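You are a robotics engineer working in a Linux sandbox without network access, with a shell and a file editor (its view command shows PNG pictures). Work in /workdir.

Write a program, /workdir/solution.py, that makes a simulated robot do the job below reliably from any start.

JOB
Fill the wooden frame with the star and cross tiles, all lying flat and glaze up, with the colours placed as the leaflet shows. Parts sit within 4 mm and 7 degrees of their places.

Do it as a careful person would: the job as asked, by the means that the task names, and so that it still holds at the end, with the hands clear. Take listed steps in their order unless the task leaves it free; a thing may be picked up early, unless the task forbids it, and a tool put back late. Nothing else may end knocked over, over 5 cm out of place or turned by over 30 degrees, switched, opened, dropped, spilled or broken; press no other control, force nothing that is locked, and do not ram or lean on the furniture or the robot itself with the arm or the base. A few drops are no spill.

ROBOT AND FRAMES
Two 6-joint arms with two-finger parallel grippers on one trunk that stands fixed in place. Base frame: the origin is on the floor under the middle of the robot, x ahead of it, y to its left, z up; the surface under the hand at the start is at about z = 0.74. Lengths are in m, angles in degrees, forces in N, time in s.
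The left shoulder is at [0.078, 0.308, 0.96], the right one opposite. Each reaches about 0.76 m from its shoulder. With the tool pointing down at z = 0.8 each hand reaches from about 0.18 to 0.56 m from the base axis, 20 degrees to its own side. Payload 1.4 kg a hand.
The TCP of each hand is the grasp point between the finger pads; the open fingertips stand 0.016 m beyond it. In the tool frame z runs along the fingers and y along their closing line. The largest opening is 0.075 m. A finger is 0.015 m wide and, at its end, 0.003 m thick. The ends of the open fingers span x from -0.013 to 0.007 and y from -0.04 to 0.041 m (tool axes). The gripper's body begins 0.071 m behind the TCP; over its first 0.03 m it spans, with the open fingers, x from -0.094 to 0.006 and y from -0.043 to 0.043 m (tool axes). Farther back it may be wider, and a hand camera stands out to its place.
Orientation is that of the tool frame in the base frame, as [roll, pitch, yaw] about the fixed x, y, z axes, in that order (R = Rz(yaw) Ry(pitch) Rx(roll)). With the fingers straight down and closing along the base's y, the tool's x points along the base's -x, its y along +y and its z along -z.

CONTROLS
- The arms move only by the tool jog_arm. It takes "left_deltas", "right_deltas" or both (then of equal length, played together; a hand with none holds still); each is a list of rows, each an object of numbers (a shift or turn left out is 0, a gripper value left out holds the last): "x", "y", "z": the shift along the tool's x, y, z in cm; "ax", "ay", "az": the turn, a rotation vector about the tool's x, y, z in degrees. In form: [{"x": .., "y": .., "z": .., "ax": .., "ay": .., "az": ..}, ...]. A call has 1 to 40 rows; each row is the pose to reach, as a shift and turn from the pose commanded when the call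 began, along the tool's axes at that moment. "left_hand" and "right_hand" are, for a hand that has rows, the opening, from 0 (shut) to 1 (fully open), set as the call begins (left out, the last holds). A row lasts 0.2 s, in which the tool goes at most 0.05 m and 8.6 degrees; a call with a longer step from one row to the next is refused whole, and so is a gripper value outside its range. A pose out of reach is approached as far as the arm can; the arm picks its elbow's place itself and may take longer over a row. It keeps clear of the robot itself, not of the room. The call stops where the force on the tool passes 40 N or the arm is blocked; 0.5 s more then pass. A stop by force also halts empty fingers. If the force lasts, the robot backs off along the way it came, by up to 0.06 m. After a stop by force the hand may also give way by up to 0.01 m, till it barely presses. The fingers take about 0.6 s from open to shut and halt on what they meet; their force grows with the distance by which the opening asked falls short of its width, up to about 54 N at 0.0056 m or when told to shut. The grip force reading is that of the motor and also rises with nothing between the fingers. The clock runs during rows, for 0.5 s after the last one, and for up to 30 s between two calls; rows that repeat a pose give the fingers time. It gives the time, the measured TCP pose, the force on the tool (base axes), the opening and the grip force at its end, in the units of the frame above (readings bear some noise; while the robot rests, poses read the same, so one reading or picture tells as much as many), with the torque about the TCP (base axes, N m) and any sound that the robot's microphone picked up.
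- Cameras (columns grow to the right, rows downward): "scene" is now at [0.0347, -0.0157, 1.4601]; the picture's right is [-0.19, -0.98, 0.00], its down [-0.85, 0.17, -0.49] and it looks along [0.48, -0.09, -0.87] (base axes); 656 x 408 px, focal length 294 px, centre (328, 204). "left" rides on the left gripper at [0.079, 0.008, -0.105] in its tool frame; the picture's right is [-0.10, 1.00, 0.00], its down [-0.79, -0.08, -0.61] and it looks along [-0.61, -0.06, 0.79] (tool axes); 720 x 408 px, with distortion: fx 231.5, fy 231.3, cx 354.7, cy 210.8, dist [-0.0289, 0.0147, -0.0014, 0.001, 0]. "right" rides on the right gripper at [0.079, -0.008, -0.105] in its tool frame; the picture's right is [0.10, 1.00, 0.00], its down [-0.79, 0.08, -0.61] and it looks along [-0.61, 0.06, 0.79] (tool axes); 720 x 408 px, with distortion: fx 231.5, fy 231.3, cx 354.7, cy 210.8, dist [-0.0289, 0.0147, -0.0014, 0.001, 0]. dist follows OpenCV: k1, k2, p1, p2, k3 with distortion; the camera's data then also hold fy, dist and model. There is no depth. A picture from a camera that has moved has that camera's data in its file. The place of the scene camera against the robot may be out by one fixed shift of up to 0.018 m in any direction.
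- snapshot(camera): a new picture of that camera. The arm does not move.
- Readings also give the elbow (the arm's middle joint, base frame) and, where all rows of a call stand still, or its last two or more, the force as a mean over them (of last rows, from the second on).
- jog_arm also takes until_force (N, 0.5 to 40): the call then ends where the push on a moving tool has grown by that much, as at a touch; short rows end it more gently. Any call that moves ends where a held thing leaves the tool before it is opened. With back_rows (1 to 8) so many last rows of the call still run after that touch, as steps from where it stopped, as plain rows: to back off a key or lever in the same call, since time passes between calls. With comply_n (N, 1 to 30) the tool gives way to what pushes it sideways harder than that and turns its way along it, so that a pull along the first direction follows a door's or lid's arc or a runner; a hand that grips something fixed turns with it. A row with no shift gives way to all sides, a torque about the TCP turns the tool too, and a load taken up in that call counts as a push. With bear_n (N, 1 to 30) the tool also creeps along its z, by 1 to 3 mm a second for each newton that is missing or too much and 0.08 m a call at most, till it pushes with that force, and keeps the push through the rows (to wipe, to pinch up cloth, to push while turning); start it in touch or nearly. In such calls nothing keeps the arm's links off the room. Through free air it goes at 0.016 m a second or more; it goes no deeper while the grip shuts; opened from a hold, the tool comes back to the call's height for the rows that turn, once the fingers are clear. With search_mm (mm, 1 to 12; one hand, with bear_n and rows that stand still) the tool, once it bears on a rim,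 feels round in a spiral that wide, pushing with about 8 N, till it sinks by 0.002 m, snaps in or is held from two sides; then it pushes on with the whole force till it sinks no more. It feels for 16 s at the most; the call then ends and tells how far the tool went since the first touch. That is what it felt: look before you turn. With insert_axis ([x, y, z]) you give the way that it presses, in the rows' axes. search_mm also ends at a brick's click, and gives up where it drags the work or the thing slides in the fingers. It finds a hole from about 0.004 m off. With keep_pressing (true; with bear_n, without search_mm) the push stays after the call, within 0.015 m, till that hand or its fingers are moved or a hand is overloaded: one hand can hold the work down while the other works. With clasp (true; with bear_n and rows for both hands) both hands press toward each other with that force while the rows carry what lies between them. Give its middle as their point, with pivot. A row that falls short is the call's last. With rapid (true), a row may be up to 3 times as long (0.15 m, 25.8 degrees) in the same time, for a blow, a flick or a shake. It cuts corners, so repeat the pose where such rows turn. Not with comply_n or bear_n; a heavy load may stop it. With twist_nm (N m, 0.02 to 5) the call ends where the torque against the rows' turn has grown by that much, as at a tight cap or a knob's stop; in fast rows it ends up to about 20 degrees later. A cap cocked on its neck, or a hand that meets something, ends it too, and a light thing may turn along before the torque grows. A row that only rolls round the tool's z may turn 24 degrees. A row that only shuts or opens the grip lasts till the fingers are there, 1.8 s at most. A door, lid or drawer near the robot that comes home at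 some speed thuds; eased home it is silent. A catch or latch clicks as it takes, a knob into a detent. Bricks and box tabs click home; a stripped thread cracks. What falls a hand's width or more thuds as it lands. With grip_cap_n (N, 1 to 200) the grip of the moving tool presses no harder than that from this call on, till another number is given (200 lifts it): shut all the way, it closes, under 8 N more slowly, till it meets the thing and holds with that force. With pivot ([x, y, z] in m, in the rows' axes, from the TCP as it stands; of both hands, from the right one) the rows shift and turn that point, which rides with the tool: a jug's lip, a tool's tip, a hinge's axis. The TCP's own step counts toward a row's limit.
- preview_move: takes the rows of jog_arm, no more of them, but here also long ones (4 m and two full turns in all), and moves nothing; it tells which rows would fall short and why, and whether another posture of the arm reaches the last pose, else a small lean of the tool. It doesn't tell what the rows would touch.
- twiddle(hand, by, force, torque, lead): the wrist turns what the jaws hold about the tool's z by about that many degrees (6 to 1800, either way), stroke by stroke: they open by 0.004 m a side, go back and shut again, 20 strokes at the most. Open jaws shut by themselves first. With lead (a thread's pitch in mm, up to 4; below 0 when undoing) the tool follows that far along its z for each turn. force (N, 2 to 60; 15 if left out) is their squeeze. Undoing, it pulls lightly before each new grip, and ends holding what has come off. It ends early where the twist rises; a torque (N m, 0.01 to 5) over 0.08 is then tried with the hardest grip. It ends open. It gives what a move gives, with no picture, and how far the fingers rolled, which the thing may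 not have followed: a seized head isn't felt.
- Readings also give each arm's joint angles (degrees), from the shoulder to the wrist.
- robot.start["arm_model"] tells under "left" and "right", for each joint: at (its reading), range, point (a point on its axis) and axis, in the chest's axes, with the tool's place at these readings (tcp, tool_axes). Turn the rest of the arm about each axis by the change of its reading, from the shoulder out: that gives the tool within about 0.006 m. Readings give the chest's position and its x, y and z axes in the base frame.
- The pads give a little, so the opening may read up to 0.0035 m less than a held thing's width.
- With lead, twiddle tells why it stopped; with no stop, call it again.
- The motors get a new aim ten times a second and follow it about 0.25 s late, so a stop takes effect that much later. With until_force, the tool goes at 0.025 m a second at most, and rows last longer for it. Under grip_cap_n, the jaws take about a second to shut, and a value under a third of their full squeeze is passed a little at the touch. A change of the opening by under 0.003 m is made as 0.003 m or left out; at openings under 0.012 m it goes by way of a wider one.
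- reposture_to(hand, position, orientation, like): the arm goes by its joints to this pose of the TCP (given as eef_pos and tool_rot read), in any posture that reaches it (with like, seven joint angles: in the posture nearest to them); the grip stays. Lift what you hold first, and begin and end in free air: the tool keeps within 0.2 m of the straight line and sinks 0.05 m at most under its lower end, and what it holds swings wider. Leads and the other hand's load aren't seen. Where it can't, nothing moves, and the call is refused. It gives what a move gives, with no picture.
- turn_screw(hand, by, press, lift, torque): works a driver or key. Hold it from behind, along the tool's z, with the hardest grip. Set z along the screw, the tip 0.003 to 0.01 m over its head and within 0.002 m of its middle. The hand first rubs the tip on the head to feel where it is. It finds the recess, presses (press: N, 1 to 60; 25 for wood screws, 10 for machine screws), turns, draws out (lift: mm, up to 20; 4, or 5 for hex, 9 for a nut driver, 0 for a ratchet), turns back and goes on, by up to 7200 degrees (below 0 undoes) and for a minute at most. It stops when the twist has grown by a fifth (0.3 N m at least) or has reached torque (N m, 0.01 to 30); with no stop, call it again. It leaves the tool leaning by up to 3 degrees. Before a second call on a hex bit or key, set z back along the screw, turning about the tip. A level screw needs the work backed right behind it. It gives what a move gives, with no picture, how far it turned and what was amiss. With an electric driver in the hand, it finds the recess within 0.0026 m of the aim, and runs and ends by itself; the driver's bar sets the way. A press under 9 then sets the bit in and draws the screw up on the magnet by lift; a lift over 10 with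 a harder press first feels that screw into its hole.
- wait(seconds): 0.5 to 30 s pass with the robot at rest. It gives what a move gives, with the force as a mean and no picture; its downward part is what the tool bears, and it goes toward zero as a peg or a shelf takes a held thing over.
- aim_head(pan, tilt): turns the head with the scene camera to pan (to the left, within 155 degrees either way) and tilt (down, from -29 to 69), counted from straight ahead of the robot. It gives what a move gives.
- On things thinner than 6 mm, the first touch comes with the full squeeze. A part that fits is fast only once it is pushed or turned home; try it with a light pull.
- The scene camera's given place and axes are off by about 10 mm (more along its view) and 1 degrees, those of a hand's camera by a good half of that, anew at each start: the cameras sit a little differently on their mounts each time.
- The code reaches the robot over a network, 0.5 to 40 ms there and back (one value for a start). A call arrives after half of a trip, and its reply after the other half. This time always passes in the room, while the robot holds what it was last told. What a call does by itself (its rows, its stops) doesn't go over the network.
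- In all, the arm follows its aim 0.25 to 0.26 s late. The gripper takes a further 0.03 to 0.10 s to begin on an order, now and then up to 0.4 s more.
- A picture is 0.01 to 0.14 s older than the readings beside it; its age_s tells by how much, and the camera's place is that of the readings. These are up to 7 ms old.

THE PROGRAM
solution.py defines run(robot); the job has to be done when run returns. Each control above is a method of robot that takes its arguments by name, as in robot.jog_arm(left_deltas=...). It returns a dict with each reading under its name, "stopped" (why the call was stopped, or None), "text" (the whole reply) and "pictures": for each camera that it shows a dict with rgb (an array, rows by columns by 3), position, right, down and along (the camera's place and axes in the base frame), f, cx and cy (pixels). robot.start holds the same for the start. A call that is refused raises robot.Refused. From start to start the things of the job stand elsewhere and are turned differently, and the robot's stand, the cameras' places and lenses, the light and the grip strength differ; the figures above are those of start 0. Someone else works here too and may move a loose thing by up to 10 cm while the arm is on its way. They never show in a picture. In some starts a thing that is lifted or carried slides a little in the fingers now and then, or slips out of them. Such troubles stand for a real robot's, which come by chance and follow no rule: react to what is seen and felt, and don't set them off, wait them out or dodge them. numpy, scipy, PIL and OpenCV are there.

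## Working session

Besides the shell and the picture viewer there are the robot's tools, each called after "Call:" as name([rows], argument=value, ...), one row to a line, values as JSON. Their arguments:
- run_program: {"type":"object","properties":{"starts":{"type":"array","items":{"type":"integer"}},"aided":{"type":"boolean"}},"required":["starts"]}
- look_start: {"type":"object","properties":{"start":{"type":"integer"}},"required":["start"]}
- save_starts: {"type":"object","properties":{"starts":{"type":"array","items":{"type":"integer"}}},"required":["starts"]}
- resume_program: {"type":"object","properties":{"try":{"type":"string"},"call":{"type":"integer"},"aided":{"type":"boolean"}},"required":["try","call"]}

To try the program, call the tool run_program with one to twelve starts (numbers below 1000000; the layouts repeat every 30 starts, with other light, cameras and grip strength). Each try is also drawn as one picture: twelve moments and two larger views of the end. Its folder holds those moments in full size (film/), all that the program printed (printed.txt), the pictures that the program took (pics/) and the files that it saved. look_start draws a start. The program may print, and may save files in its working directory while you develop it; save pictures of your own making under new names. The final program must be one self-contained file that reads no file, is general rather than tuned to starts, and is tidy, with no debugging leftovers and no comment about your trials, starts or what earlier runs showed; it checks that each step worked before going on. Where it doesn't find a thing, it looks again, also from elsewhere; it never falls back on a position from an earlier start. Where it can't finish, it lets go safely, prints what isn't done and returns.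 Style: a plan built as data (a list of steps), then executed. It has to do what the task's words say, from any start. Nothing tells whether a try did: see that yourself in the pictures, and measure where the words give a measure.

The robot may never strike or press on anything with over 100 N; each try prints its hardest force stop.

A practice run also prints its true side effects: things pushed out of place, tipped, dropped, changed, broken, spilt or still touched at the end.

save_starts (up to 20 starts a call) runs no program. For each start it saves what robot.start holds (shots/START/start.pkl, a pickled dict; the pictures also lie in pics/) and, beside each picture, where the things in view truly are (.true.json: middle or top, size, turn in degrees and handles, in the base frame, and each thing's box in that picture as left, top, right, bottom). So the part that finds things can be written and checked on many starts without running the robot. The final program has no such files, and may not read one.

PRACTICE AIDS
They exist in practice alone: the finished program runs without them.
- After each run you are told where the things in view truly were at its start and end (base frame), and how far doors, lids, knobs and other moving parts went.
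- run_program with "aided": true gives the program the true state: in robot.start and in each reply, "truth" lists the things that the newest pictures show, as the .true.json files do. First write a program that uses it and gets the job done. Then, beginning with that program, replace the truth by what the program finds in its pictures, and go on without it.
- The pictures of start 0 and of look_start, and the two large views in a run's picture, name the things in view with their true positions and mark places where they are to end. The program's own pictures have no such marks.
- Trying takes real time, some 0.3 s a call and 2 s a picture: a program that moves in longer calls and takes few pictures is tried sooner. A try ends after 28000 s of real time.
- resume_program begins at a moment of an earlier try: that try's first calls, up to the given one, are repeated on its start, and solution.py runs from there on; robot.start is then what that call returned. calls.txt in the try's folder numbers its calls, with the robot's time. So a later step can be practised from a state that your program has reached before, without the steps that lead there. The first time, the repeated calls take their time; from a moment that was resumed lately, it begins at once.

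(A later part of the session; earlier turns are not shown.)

View /workdir/dev/m0.png

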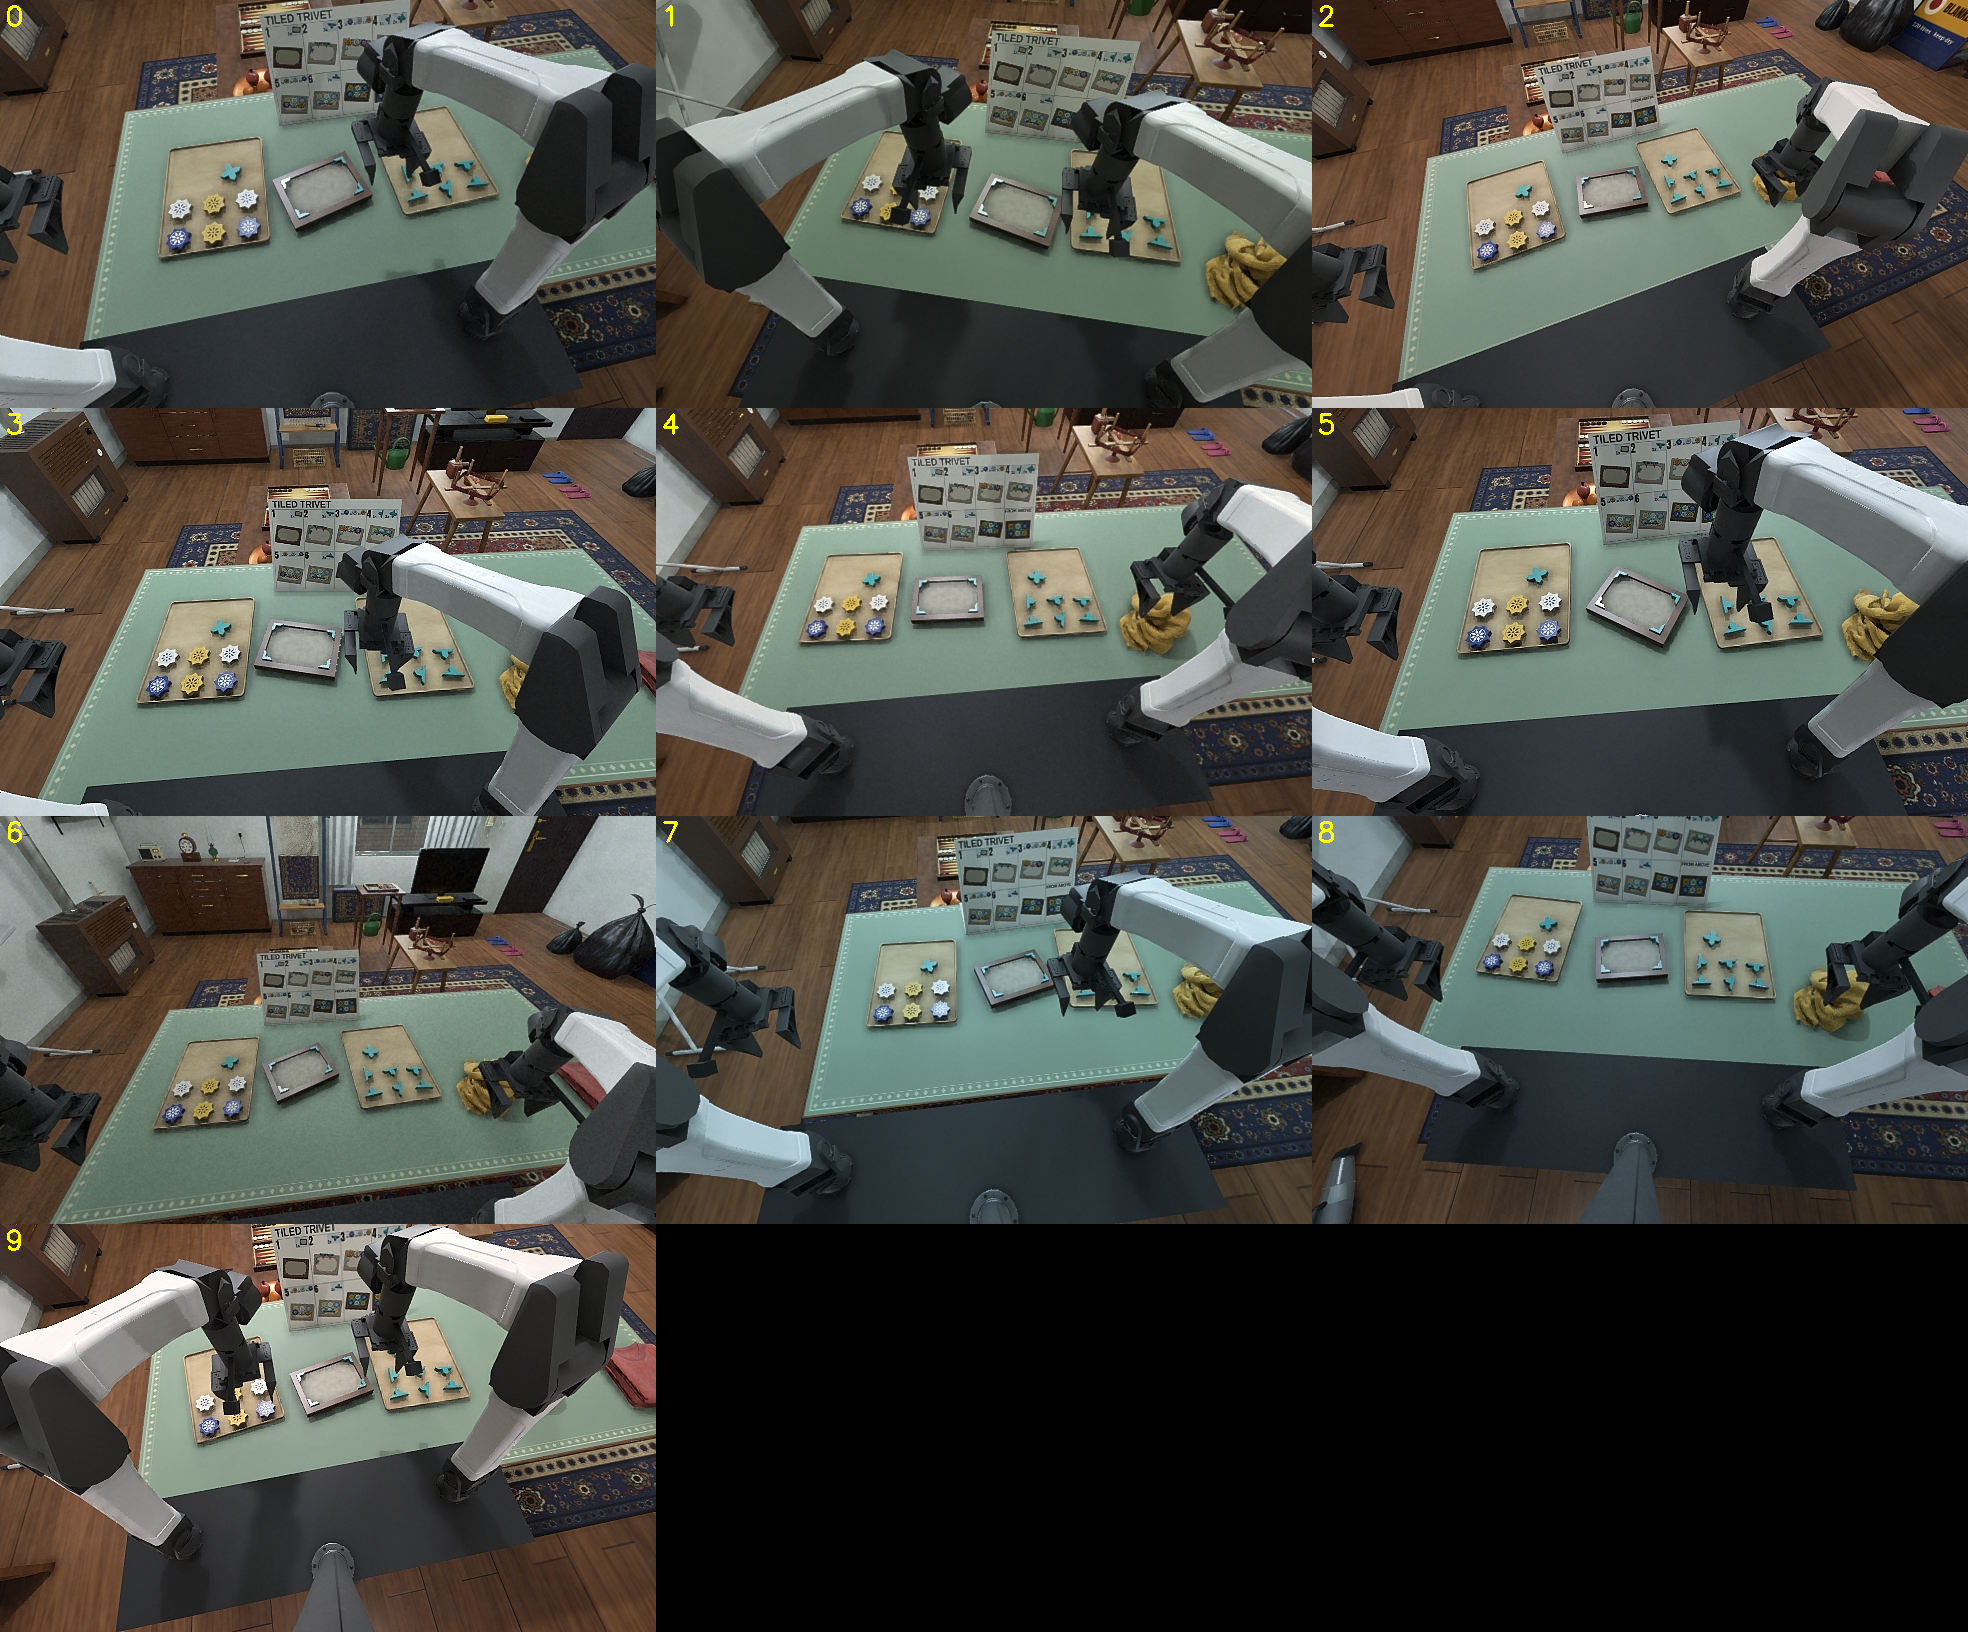

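View /workdir/dev/a.png

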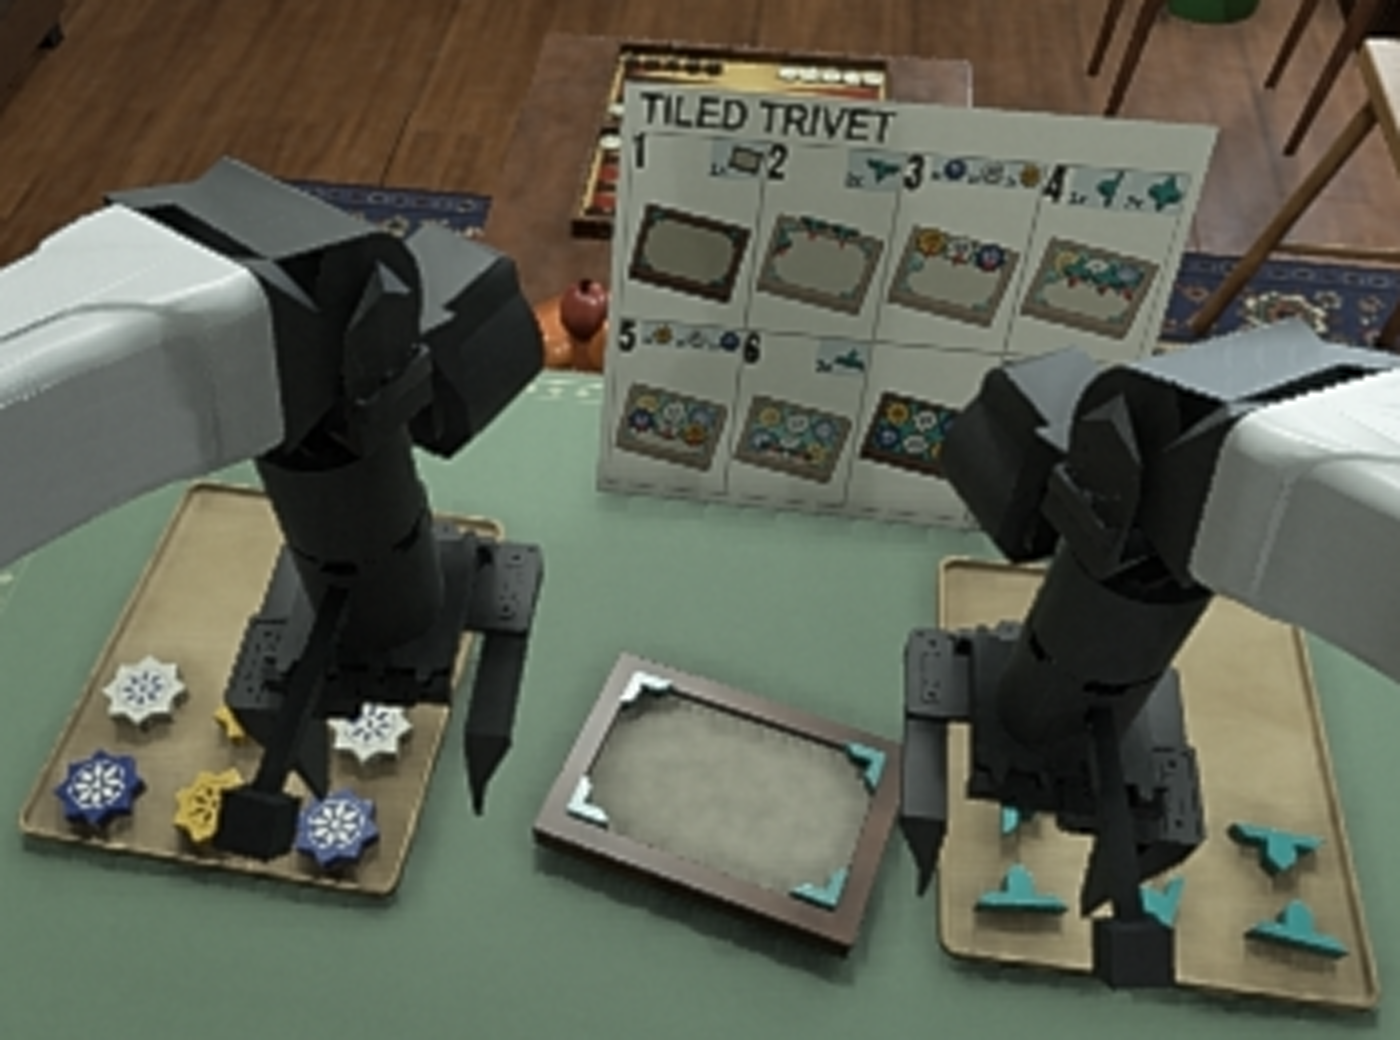

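```bash
cd /workdir; python3 - <<'E'
import json,glob,pickle
for s in range(30):
    th={}
    for f in glob.glob(f'/workdir/shots/{s}/pics/*.true.json'):
        for t in json.load(open(f))['things']:
            th[(t['name'],tuple(t.get('centre',[])))]=t
    d=pickle.load(open(f'shots/{s}/start.pkl','rb'))
    print(s,len(th),d['left_eef_pos'],d['right_eef_pos'],d['head pan, tilt'],d['pictures']['scene']['position'],d['pictures']['scene']['f'],d['pictures']['left']['f'], d['chest position'])
    for k,t in th.items():
        if 'tile' not in k[0] or 'frame' in k[0] or 'tray' in k[0] or k[0]=='cross tile': print('    ',t['name'],t.get('centre'),t.get('size'),t.get('yaw'),t.get('foot_top_z'))
E
```

```text
0 16 [0.2858, 0.4241, 1.0041] [0.3412, -0.1966, 0.9623] [-11.0, 60.6] [ 0.0347 -0.0157  1.4601] 293.5 231.5 [0.0002, -0.0002, 0.96]
     tile frame [0.462, -0.073, 0.757] [0.229, 0.165, 0.035] -75.0 [0.74, 0.775]
     cross tile [0.565, 0.172, 0.754] [0.063, 0.063, 0.017] -71.0 [0.746, 0.763]
     cross tile [0.562, -0.359, 0.754] [0.063, 0.063, 0.017] -98.0 [0.746, 0.763]
     right tile tray [0.522, -0.407, 0.747] [0.28, 0.35, 0.014] -88.0 [0.74, 0.754]
1 16 [0.2993, 0.1523, 0.9918] [0.3005, -0.1445, 0.9627] [7.8, 59.7] [0.0369 0.0114 1.4614] 286.6 231.5 [-0.0, 0.0, 0.96]
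     tile frame [0.453, -0.017, 0.757] [0.229, 0.165, 0.035] -104.0 [0.74, 0.775]
     cross tile [0.569, 0.285, 0.754] [0.063, 0.063, 0.017] -72.0 [0.746, 0.763]
     cross tile [0.572, -0.262, 0.754] [0.063, 0.063, 0.017] -100.0 [0.746, 0.763]
     right tile tray [0.53, -0.308, 0.747] [0.28, 0.35, 0.014] -90.0 [0.74, 0.754]
2 16 [0.2864, 0.4222, 0.9597] [0.2326, -0.5001, 0.9602] [-19.6, 57.6] [ 0.036  -0.0292  1.4644] 247.8 231.5 [0.0, -0.0, 0.9601]
     tile frame [0.542, -0.117, 0.757] [0.229, 0.165, 0.035] -98.0 [0.74, 0.775]
     cross tile [0.642, 0.171, 0.754] [0.063, 0.063, 0.017] -67.0 [0.746, 0.763]
     cross tile [0.604, -0.364, 0.754] [0.063, 0.063, 0.017] -100.0 [0.746, 0.763]
     yellow t-shirt [0.401, -0.709, 0.773] None None None
3 16 [0.2572, 0.4743, 1.0069] [0.3094, -0.1198, 0.963] [-4.6, 51.9] [ 0.0493 -0.0077  1.4737] 282.0 231.5 [-0.0001, 0.0001, 0.9601]
     tile frame [0.498, 0.039, 0.757] [0.229, 0.165, 0.035] -103.0 [0.74, 0.775]
     cross tile [0.586, 0.283, 0.754] [0.063, 0.063, 0.017] -70.0 [0.746, 0.763]
     cross tile [0.553, -0.243, 0.754] [0.063, 0.063, 0.017] -99.0 [0.746, 0.763]
     right tile tray [0.512, -0.29, 0.747] [0.28, 0.35, 0.014] -89.0 [0.74, 0.754]
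4 16 [0.2924, 0.553, 0.9623] [0.2783, -0.4321, 0.9584] [-4.3, 59.9] [ 0.037  -0.0062  1.461 ] 248.2 231.5 [0.0001, -0.0, 0.9601]
     tile frame [0.489, 0.08, 0.757] [0.229, 0.165, 0.035] -92.0 [0.74, 0.775]
     cross tile [0.587, 0.342, 0.754] [0.063, 0.063, 0.017] -72.0 [0.746, 0.763]
     cross tile [0.55, -0.227, 0.754] [0.063, 0.063, 0.017] -101.0 [0.746, 0.763]
     yellow t-shirt [0.351, -0.559, 0.773] None None None
5 16 [0.2716, 0.4488, 0.9593] [0.2934, -0.1597, 1.0056] [-4.5, 58.0] [ 0.0402 -0.0068  1.4638] 304.5 231.5 [0.0001, 0.0, 0.96]
     tile frame [0.469, -0.033, 0.757] [0.229, 0.165, 0.035] -122.0 [0.74, 0.775]
     cross tile [0.587, 0.248, 0.754] [0.063, 0.063, 0.017] -69.0 [0.746, 0.763]
     cross tile [0.544, -0.304, 0.754] [0.063, 0.063, 0.017] -97.0 [0.746, 0.763]
     left tile tray [0.538, 0.293, 0.747] [0.28, 0.35, 0.014] -89.0 [0.74, 0.754]
6 16 [0.2606, 0.4679, 0.9871] [0.2695, -0.4595, 0.96] [-6.3, 42.7] [ 0.0607 -0.0119  1.4899] 243.1 231.5 [-0.0001, -0.0, 0.9602]
     tile frame [0.582, 0.02, 0.757] [0.229, 0.165, 0.035] -68.0 [0.74, 0.775]
     cross tile [0.643, 0.275, 0.754] [0.063, 0.063, 0.017] -70.0 [0.746, 0.763]
     cross tile [0.637, -0.25, 0.754] [0.063, 0.063, 0.017] -97.0 [0.746, 0.763]
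     yellow t-shirt [0.451, -0.609, 0.773] None None None
7 16 [0.2963, 0.4098, 0.9608] [0.3153, -0.2374, 0.9625] [-6.2, 59.9] [ 0.0369 -0.009   1.4611] 261.5 231.5 [0.0, -0.0, 0.9599]
     tile frame [0.58, -0.155, 0.757] [0.229, 0.165, 0.035] -76.0 [0.74, 0.775]
     cross tile [0.662, 0.129, 0.754] [0.063, 0.063, 0.017] -73.0 [0.746, 0.763]
     cross tile [0.652, -0.426, 0.754] [0.063, 0.063, 0.017] -105.0 [0.746, 0.763]
     right tile tray [0.606, -0.469, 0.747] [0.28, 0.35, 0.014] -95.0 [0.74, 0.754]
     left tile tray [0.616, 0.178, 0.747] [0.28, 0.35, 0.014] -93.0 [0.74, 0.754]
8 16 [0.2425, 0.4868, 0.9592] [0.2779, -0.4353, 0.9597] [3.0, 67.8] [0.0236 0.0037 1.4505] 247.4 231.5 [-0.0001, -0.0001, 0.9598]
     tile frame [0.521, 0.055, 0.757] [0.229, 0.165, 0.035] -82.0 [0.74, 0.775]
     cross tile [0.644, 0.356, 0.754] [0.063, 0.063, 0.017] -75.0 [0.746, 0.763]
     cross tile [0.609, -0.216, 0.754] [0.063, 0.063, 0.017] -100.0 [0.746, 0.763]
     yellow t-shirt [0.402, -0.559, 0.773] None None None
9 16 [0.3167, 0.1069, 0.9629] [0.3415, -0.1947, 0.9624] [-10.0, 66.9] [ 0.0242 -0.0124  1.4516] 247.0 231.5 [-0.0, 0.0001, 0.96]
     tile frame [0.463, -0.094, 0.757] [0.229, 0.165, 0.035] -78.0 [0.74, 0.775]
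     cross tile [0.58, 0.193, 0.754] [0.063, 0.063, 0.017] -62.0 [0.746, 0.763]
     cross tile [0.547, -0.342, 0.754] [0.063, 0.063, 0.017] -101.0 [0.746, 0.763]
     left tile tray [0.526, 0.232, 0.747] [0.28, 0.35, 0.014] -82.0 [0.74, 0.754]
10 16 [0.3097, 0.1302, 0.9964] [0.3434, -0.1919, 0.9629] [-1.7, 59.5] [ 0.0379 -0.0024  1.4617] 287.1 231.5 [0.0001, -0.0, 0.9601]
     tile frame [0.493, 0.004, 0.757] [0.229, 0.165, 0.035] -82.0 [0.74, 0.775]
     cross tile [0.564, 0.257, 0.754] [0.063, 0.063, 0.017] -71.0 [0.746, 0.763]
     cross tile [0.542, -0.277, 0.754] [0.063, 0.063, 0.017] -98.0 [0.746, 0.763]
     right tile tray [0.502, -0.325, 0.747] [0.28, 0.35, 0.014] -88.0 [0.74, 0.754]
11 16 [0.2841, 0.4269, 0.9856] [0.3405, -0.2476, 0.9625] [-7.4, 58.5] [ 0.0389 -0.011   1.4631] 244.4 231.5 [0.0001, 0.0001, 0.9599]
     tile frame [0.501, -0.089, 0.757] [0.229, 0.165, 0.035] -119.0 [0.74, 0.775]
     cross tile [0.575, 0.2, 0.754] [0.063, 0.063, 0.017] -68.0 [0.746, 0.763]
     cross tile [0.544, -0.358, 0.754] [0.063, 0.063, 0.017] -102.0 [0.746, 0.763]
     right tile tray [0.5, -0.403, 0.747] [0.28, 0.35, 0.014] -92.0 [0.74, 0.754]
12 16 [0.2748, 0.4387, 0.9603] [0.3417, -0.1964, 0.9628] [3.4, 55.9] [0.0436 0.0053 1.4671] 264.2 231.5 [0.0001, 0.0001, 0.9599]
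     tile frame [0.511, -0.07, 0.757] [0.229, 0.165, 0.035] -87.0 [0.74, 0.775]
     cross tile [0.565, 0.22, 0.754] [0.063, 0.063, 0.017] -77.0 [0.746, 0.763]
     cross tile [0.572, -0.312, 0.754] [0.063, 0.063, 0.017] -100.0 [0.746, 0.763]
     right tile tray [0.53, -0.358, 0.747] [0.28, 0.35, 0.014] -90.0 [0.74, 0.754]
13 16 [0.3335, 0.2135, 0.9623] [0.3138, -0.1132, 0.9626] [0.4, 61.0] [3.5500e-02 6.0000e-04 1.4594e+00] 256.1 231.5 [0.0, 0.0003, 0.9601]
     tile frame [0.515, 0.045, 0.757] [0.229, 0.165, 0.035] -108.0 [0.74, 0.775]
     cross tile [0.555, 0.343, 0.754] [0.063, 0.063, 0.017] -76.0 [0.746, 0.763]
     cross tile [0.556, -0.211, 0.754] [0.063, 0.063, 0.017] -98.0 [0.746, 0.763]
     right tile tray [0.516, -0.258, 0.747] [0.28, 0.35, 0.014] -88.0 [0.74, 0.754]
14 16 [0.276, 0.4488, 0.9589] [0.2514, -0.477, 0.96] [1.8, 53.0] [0.048  0.0029 1.4717] 327.3 231.5 [0.0001, 0.0001, 0.96]
     tile frame [0.521, -0.051, 0.757] [0.229, 0.165, 0.035] -120.0 [0.74, 0.775]
     cross tile [0.619, 0.251, 0.754] [0.063, 0.063, 0.017] -76.0 [0.746, 0.763]
     cross tile [0.603, -0.325, 0.754] [0.063, 0.063, 0.017] -98.0 [0.746, 0.763]
     yellow t-shirt [0.401, -0.659, 0.773] None None None
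15 16 [0.3533, 0.2301, 0.9629] [0.2821, -0.438, 0.9927] [-0.2, 54.5] [ 4.5900e-02 -2.0000e-04  1.4693e+00] 249.4 231.5 [-0.0001, 0.0002, 0.96]
     tile frame [0.478, 0.059, 0.757] [0.229, 0.165, 0.035] -104.0 [0.74, 0.775]
     cross tile [0.578, 0.337, 0.754] [0.063, 0.063, 0.017] -61.0 [0.746, 0.763]
     cross tile [0.54, -0.205, 0.754] [0.063, 0.063, 0.017] -92.0 [0.746, 0.763]
     yellow t-shirt [0.351, -0.559, 0.773] None None None
16 16 [0.3003, 0.1459, 0.9628] [0.2672, -0.4526, 0.96] [8.3, 59.8] [0.0367 0.0121 1.4612] 279.3 231.5 [-0.0001, 0.0, 0.9599]
     tile frame [0.493, 0.021, 0.757] [0.229, 0.165, 0.035] -76.0 [0.74, 0.775]
     cross tile [0.574, 0.313, 0.754] [0.063, 0.063, 0.017] -58.0 [0.746, 0.763]
     cross tile [0.558, -0.261, 0.754] [0.063, 0.063, 0.017] -99.0 [0.746, 0.763]
     yellow t-shirt [0.351, -0.609, 0.773] None None None
17 16 [0.2965, 0.4036, 0.96] [0.277, -0.185, 1.0265] [-19.3, 62.7] [ 0.0283 -0.026   1.4571] 262.2 231.5 [0.0, 0.0, 0.9601]
     tile frame [0.5, -0.137, 0.757] [0.229, 0.165, 0.035] -55.0 [0.74, 0.775]
     cross tile [0.578, 0.135, 0.754] [0.063, 0.063, 0.017] -76.0 [0.746, 0.763]
     cross tile [0.539, -0.418, 0.754] [0.063, 0.063, 0.017] -99.0 [0.746, 0.763]
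     left tile tray [0.536, 0.186, 0.747] [0.28, 0.35, 0.014] -96.0 [0.74, 0.754]
18 16 [0.2887, 0.4272, 0.9957] [0.3571, -0.2171, 0.9627] [-10.8, 62.3] [ 0.032  -0.015   1.4577] 331.8 231.5 [-0.0, -0.0001, 0.9599]
     tile frame [0.498, -0.078, 0.757] [0.229, 0.165, 0.035] -65.0 [0.74, 0.775]
     cross tile [0.567, 0.192, 0.754] [0.063, 0.063, 0.017] -68.0 [0.746, 0.763]
     cross tile [0.545, -0.354, 0.754] [0.063, 0.063, 0.017] -98.0 [0.746, 0.763]
     right tile tray [0.505, -0.402, 0.747] [0.28, 0.35, 0.014] -88.0 [0.74, 0.754]
19 16 [0.2745, 0.4397, 0.9602] [0.3276, -0.2176, 0.9623] [-13.7, 65.6] [ 0.0256 -0.0175  1.4533] 309.3 231.5 [0.0, 0.0, 0.96]
     tile frame [0.544, -0.068, 0.757] [0.229, 0.165, 0.035] -83.0 [0.74, 0.775]
     cross tile [0.61, 0.227, 0.754] [0.063, 0.063, 0.017] -66.0 [0.746, 0.763]
     cross tile [0.6, -0.311, 0.754] [0.063, 0.063, 0.017] -99.0 [0.746, 0.763]
     right tile tray [0.559, -0.359, 0.747] [0.28, 0.35, 0.014] -89.0 [0.74, 0.754]
20 16 [0.2975, 0.3994, 0.9613] [0.3274, -0.2957, 1.0054] [-6.9, 59.2] [ 0.038  -0.0102  1.4622] 320.5 231.5 [-0.0, 0.0001, 0.96]
     tile frame [0.499, -0.136, 0.757] [0.229, 0.165, 0.035] -80.0 [0.74, 0.775]
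     cross tile [0.548, 0.131, 0.754] [0.063, 0.063, 0.017] -77.0 [0.746, 0.763]
     cross tile [0.57, -0.432, 0.754] [0.063, 0.063, 0.017] -100.0 [0.746, 0.763]
     left tile tray [0.506, 0.183, 0.747] [0.28, 0.35, 0.014] -97.0 [0.74, 0.754]
21 16 [0.3096, 0.1231, 0.9623] [0.269, -0.4516, 0.9611] [15.3, 65.2] [0.0256 0.0196 1.4538] 274.5 231.5 [-0.0, -0.0, 0.96]
     tile frame [0.456, 0.024, 0.757] [0.229, 0.165, 0.035] -105.0 [0.74, 0.775]
     cross tile [0.569, 0.301, 0.754] [0.063, 0.063, 0.017] -72.0 [0.746, 0.763]
     cross tile [0.559, -0.251, 0.754] [0.063, 0.063, 0.017] -102.0 [0.746, 0.763]
     yellow t-shirt [0.351, -0.609, 0.773] None None None
22 16 [0.344, 0.193, 0.9618] [0.2786, -0.4374, 0.9616] [13.6, 63.8] [0.0287 0.0181 1.4556] 259.6 231.5 [0.0002, -0.0001, 0.9598]
     tile frame [0.505, 0.047, 0.757] [0.229, 0.165, 0.035] -67.0 [0.74, 0.775]
     cross tile [0.566, 0.331, 0.754] [0.063, 0.063, 0.017] -67.0 [0.746, 0.763]
     cross tile [0.541, -0.208, 0.754] [0.063, 0.063, 0.017] -98.0 [0.746, 0.763]
     yellow t-shirt [0.351, -0.559, 0.773] None None None
23 16 [0.2707, 0.4555, 0.9824] [0.255, -0.4704, 1.017] [1.4, 65.9] [0.027  0.0018 1.4528] 263.7 231.5 [-0.0001, -0.0002, 0.9598]
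     tile frame [0.494, -0.015, 0.757] [0.229, 0.165, 0.035] -82.0 [0.74, 0.775]
     cross tile [0.588, 0.242, 0.754] [0.063, 0.063, 0.017] -65.0 [0.746, 0.763]
     cross tile [0.554, -0.298, 0.754] [0.063, 0.063, 0.017] -107.0 [0.746, 0.763]
     yellow t-shirt [0.351, -0.659, 0.773] None None None
24 16 [0.2681, 0.4526, 0.9613] [0.2545, -0.4699, 0.9608] [10.3, 41.5] [0.0611 0.0193 1.4921] 243.5 231.5 [-0.0001, 0.0, 0.9602]
     tile frame [0.616, -0.014, 0.757] [0.229, 0.165, 0.035] -96.0 [0.74, 0.775]
     cross tile [0.648, 0.238, 0.754] [0.063, 0.063, 0.017] -65.0 [0.746, 0.763]
     cross tile [0.656, -0.3, 0.754] [0.063, 0.063, 0.017] -98.0 [0.746, 0.763]
     yellow t-shirt [0.451, -0.659, 0.773] None None None
25 16 [0.2763, 0.4428, 1.0184] [0.2475, -0.4799, 0.9608] [-4.1, 49.1] [ 0.0532 -0.0072  1.4783] 332.3 231.5 [-0.0001, 0.0001, 0.9599]
     tile frame [0.575, -0.059, 0.757] [0.229, 0.165, 0.035] -68.0 [0.74, 0.775]
     cross tile [0.641, 0.222, 0.754] [0.063, 0.063, 0.017] -75.0 [0.746, 0.763]
     cross tile [0.665, -0.324, 0.754] [0.063, 0.063, 0.017] -99.0 [0.746, 0.763]
     yellow t-shirt [0.451, -0.659, 0.773] None None None
26 16 [0.2915, 0.1615, 1.0197] [0.2784, -0.437, 0.9602] [3.0, 58.4] [0.0397 0.0044 1.4633] 305.7 231.5 [0.0001, 0.0, 0.96]
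     tile frame [0.499, 0.053, 0.757] [0.229, 0.165, 0.035] -70.0 [0.74, 0.775]
     cross tile [0.592, 0.33, 0.754] [0.063, 0.063, 0.017] -68.0 [0.746, 0.763]
     cross tile [0.541, -0.216, 0.754] [0.063, 0.063, 0.017] -105.0 [0.746, 0.763]
     yellow t-shirt [0.351, -0.559, 0.773] None None None
27 16 [0.2859, 0.4216, 0.9825] [0.2306, -0.4968, 0.9607] [-10.6, 59.5] [ 0.0366 -0.0155  1.4617] 265.5 231.5 [-0.0001, 0.0, 0.9599]
     tile frame [0.487, -0.09, 0.757] [0.229, 0.165, 0.035] -90.0 [0.74, 0.775]
     cross tile [0.578, 0.174, 0.754] [0.063, 0.063, 0.017] -71.0 [0.746, 0.763]
     cross tile [0.557, -0.367, 0.754] [0.063, 0.063, 0.017] -100.0 [0.746, 0.763]
     yellow t-shirt [0.351, -0.709, 0.773] None None None
28 16 [0.3102, 0.1265, 0.9625] [0.2612, -0.4621, 0.9597] [11.0, 58.3] [0.0385 0.0164 1.4635] 248.6 231.5 [0.0001, 0.0001, 0.9599]
     tile frame [0.462, -0.013, 0.757] [0.229, 0.165, 0.035] -104.0 [0.74, 0.775]
     cross tile [0.561, 0.273, 0.754] [0.063, 0.063, 0.017] -81.0 [0.746, 0.763]
     cross tile [0.553, -0.27, 0.754] [0.063, 0.063, 0.017] -99.0 [0.746, 0.763]
     yellow t-shirt [0.351, -0.609, 0.773] None None None
29 16 [0.3003, 0.1433, 1.0108] [0.3091, -0.1207, 0.9628] [-4.0, 59.5] [ 0.0378 -0.0059  1.4617] 277.4 231.5 [0.0, 0.0, 0.96]
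     tile frame [0.464, -0.027, 0.757] [0.229, 0.165, 0.035] -83.0 [0.74, 0.775]
     cross tile [0.567, 0.255, 0.754] [0.063, 0.063, 0.017] -77.0 [0.746, 0.763]
     cross tile [0.552, -0.32, 0.754] [0.063, 0.063, 0.017] -103.0 [0.746, 0.763]
     left tile tray [0.525, 0.307, 0.747] [0.28, 0.35, 0.014] -97.0 [0.74, 0.754]
```

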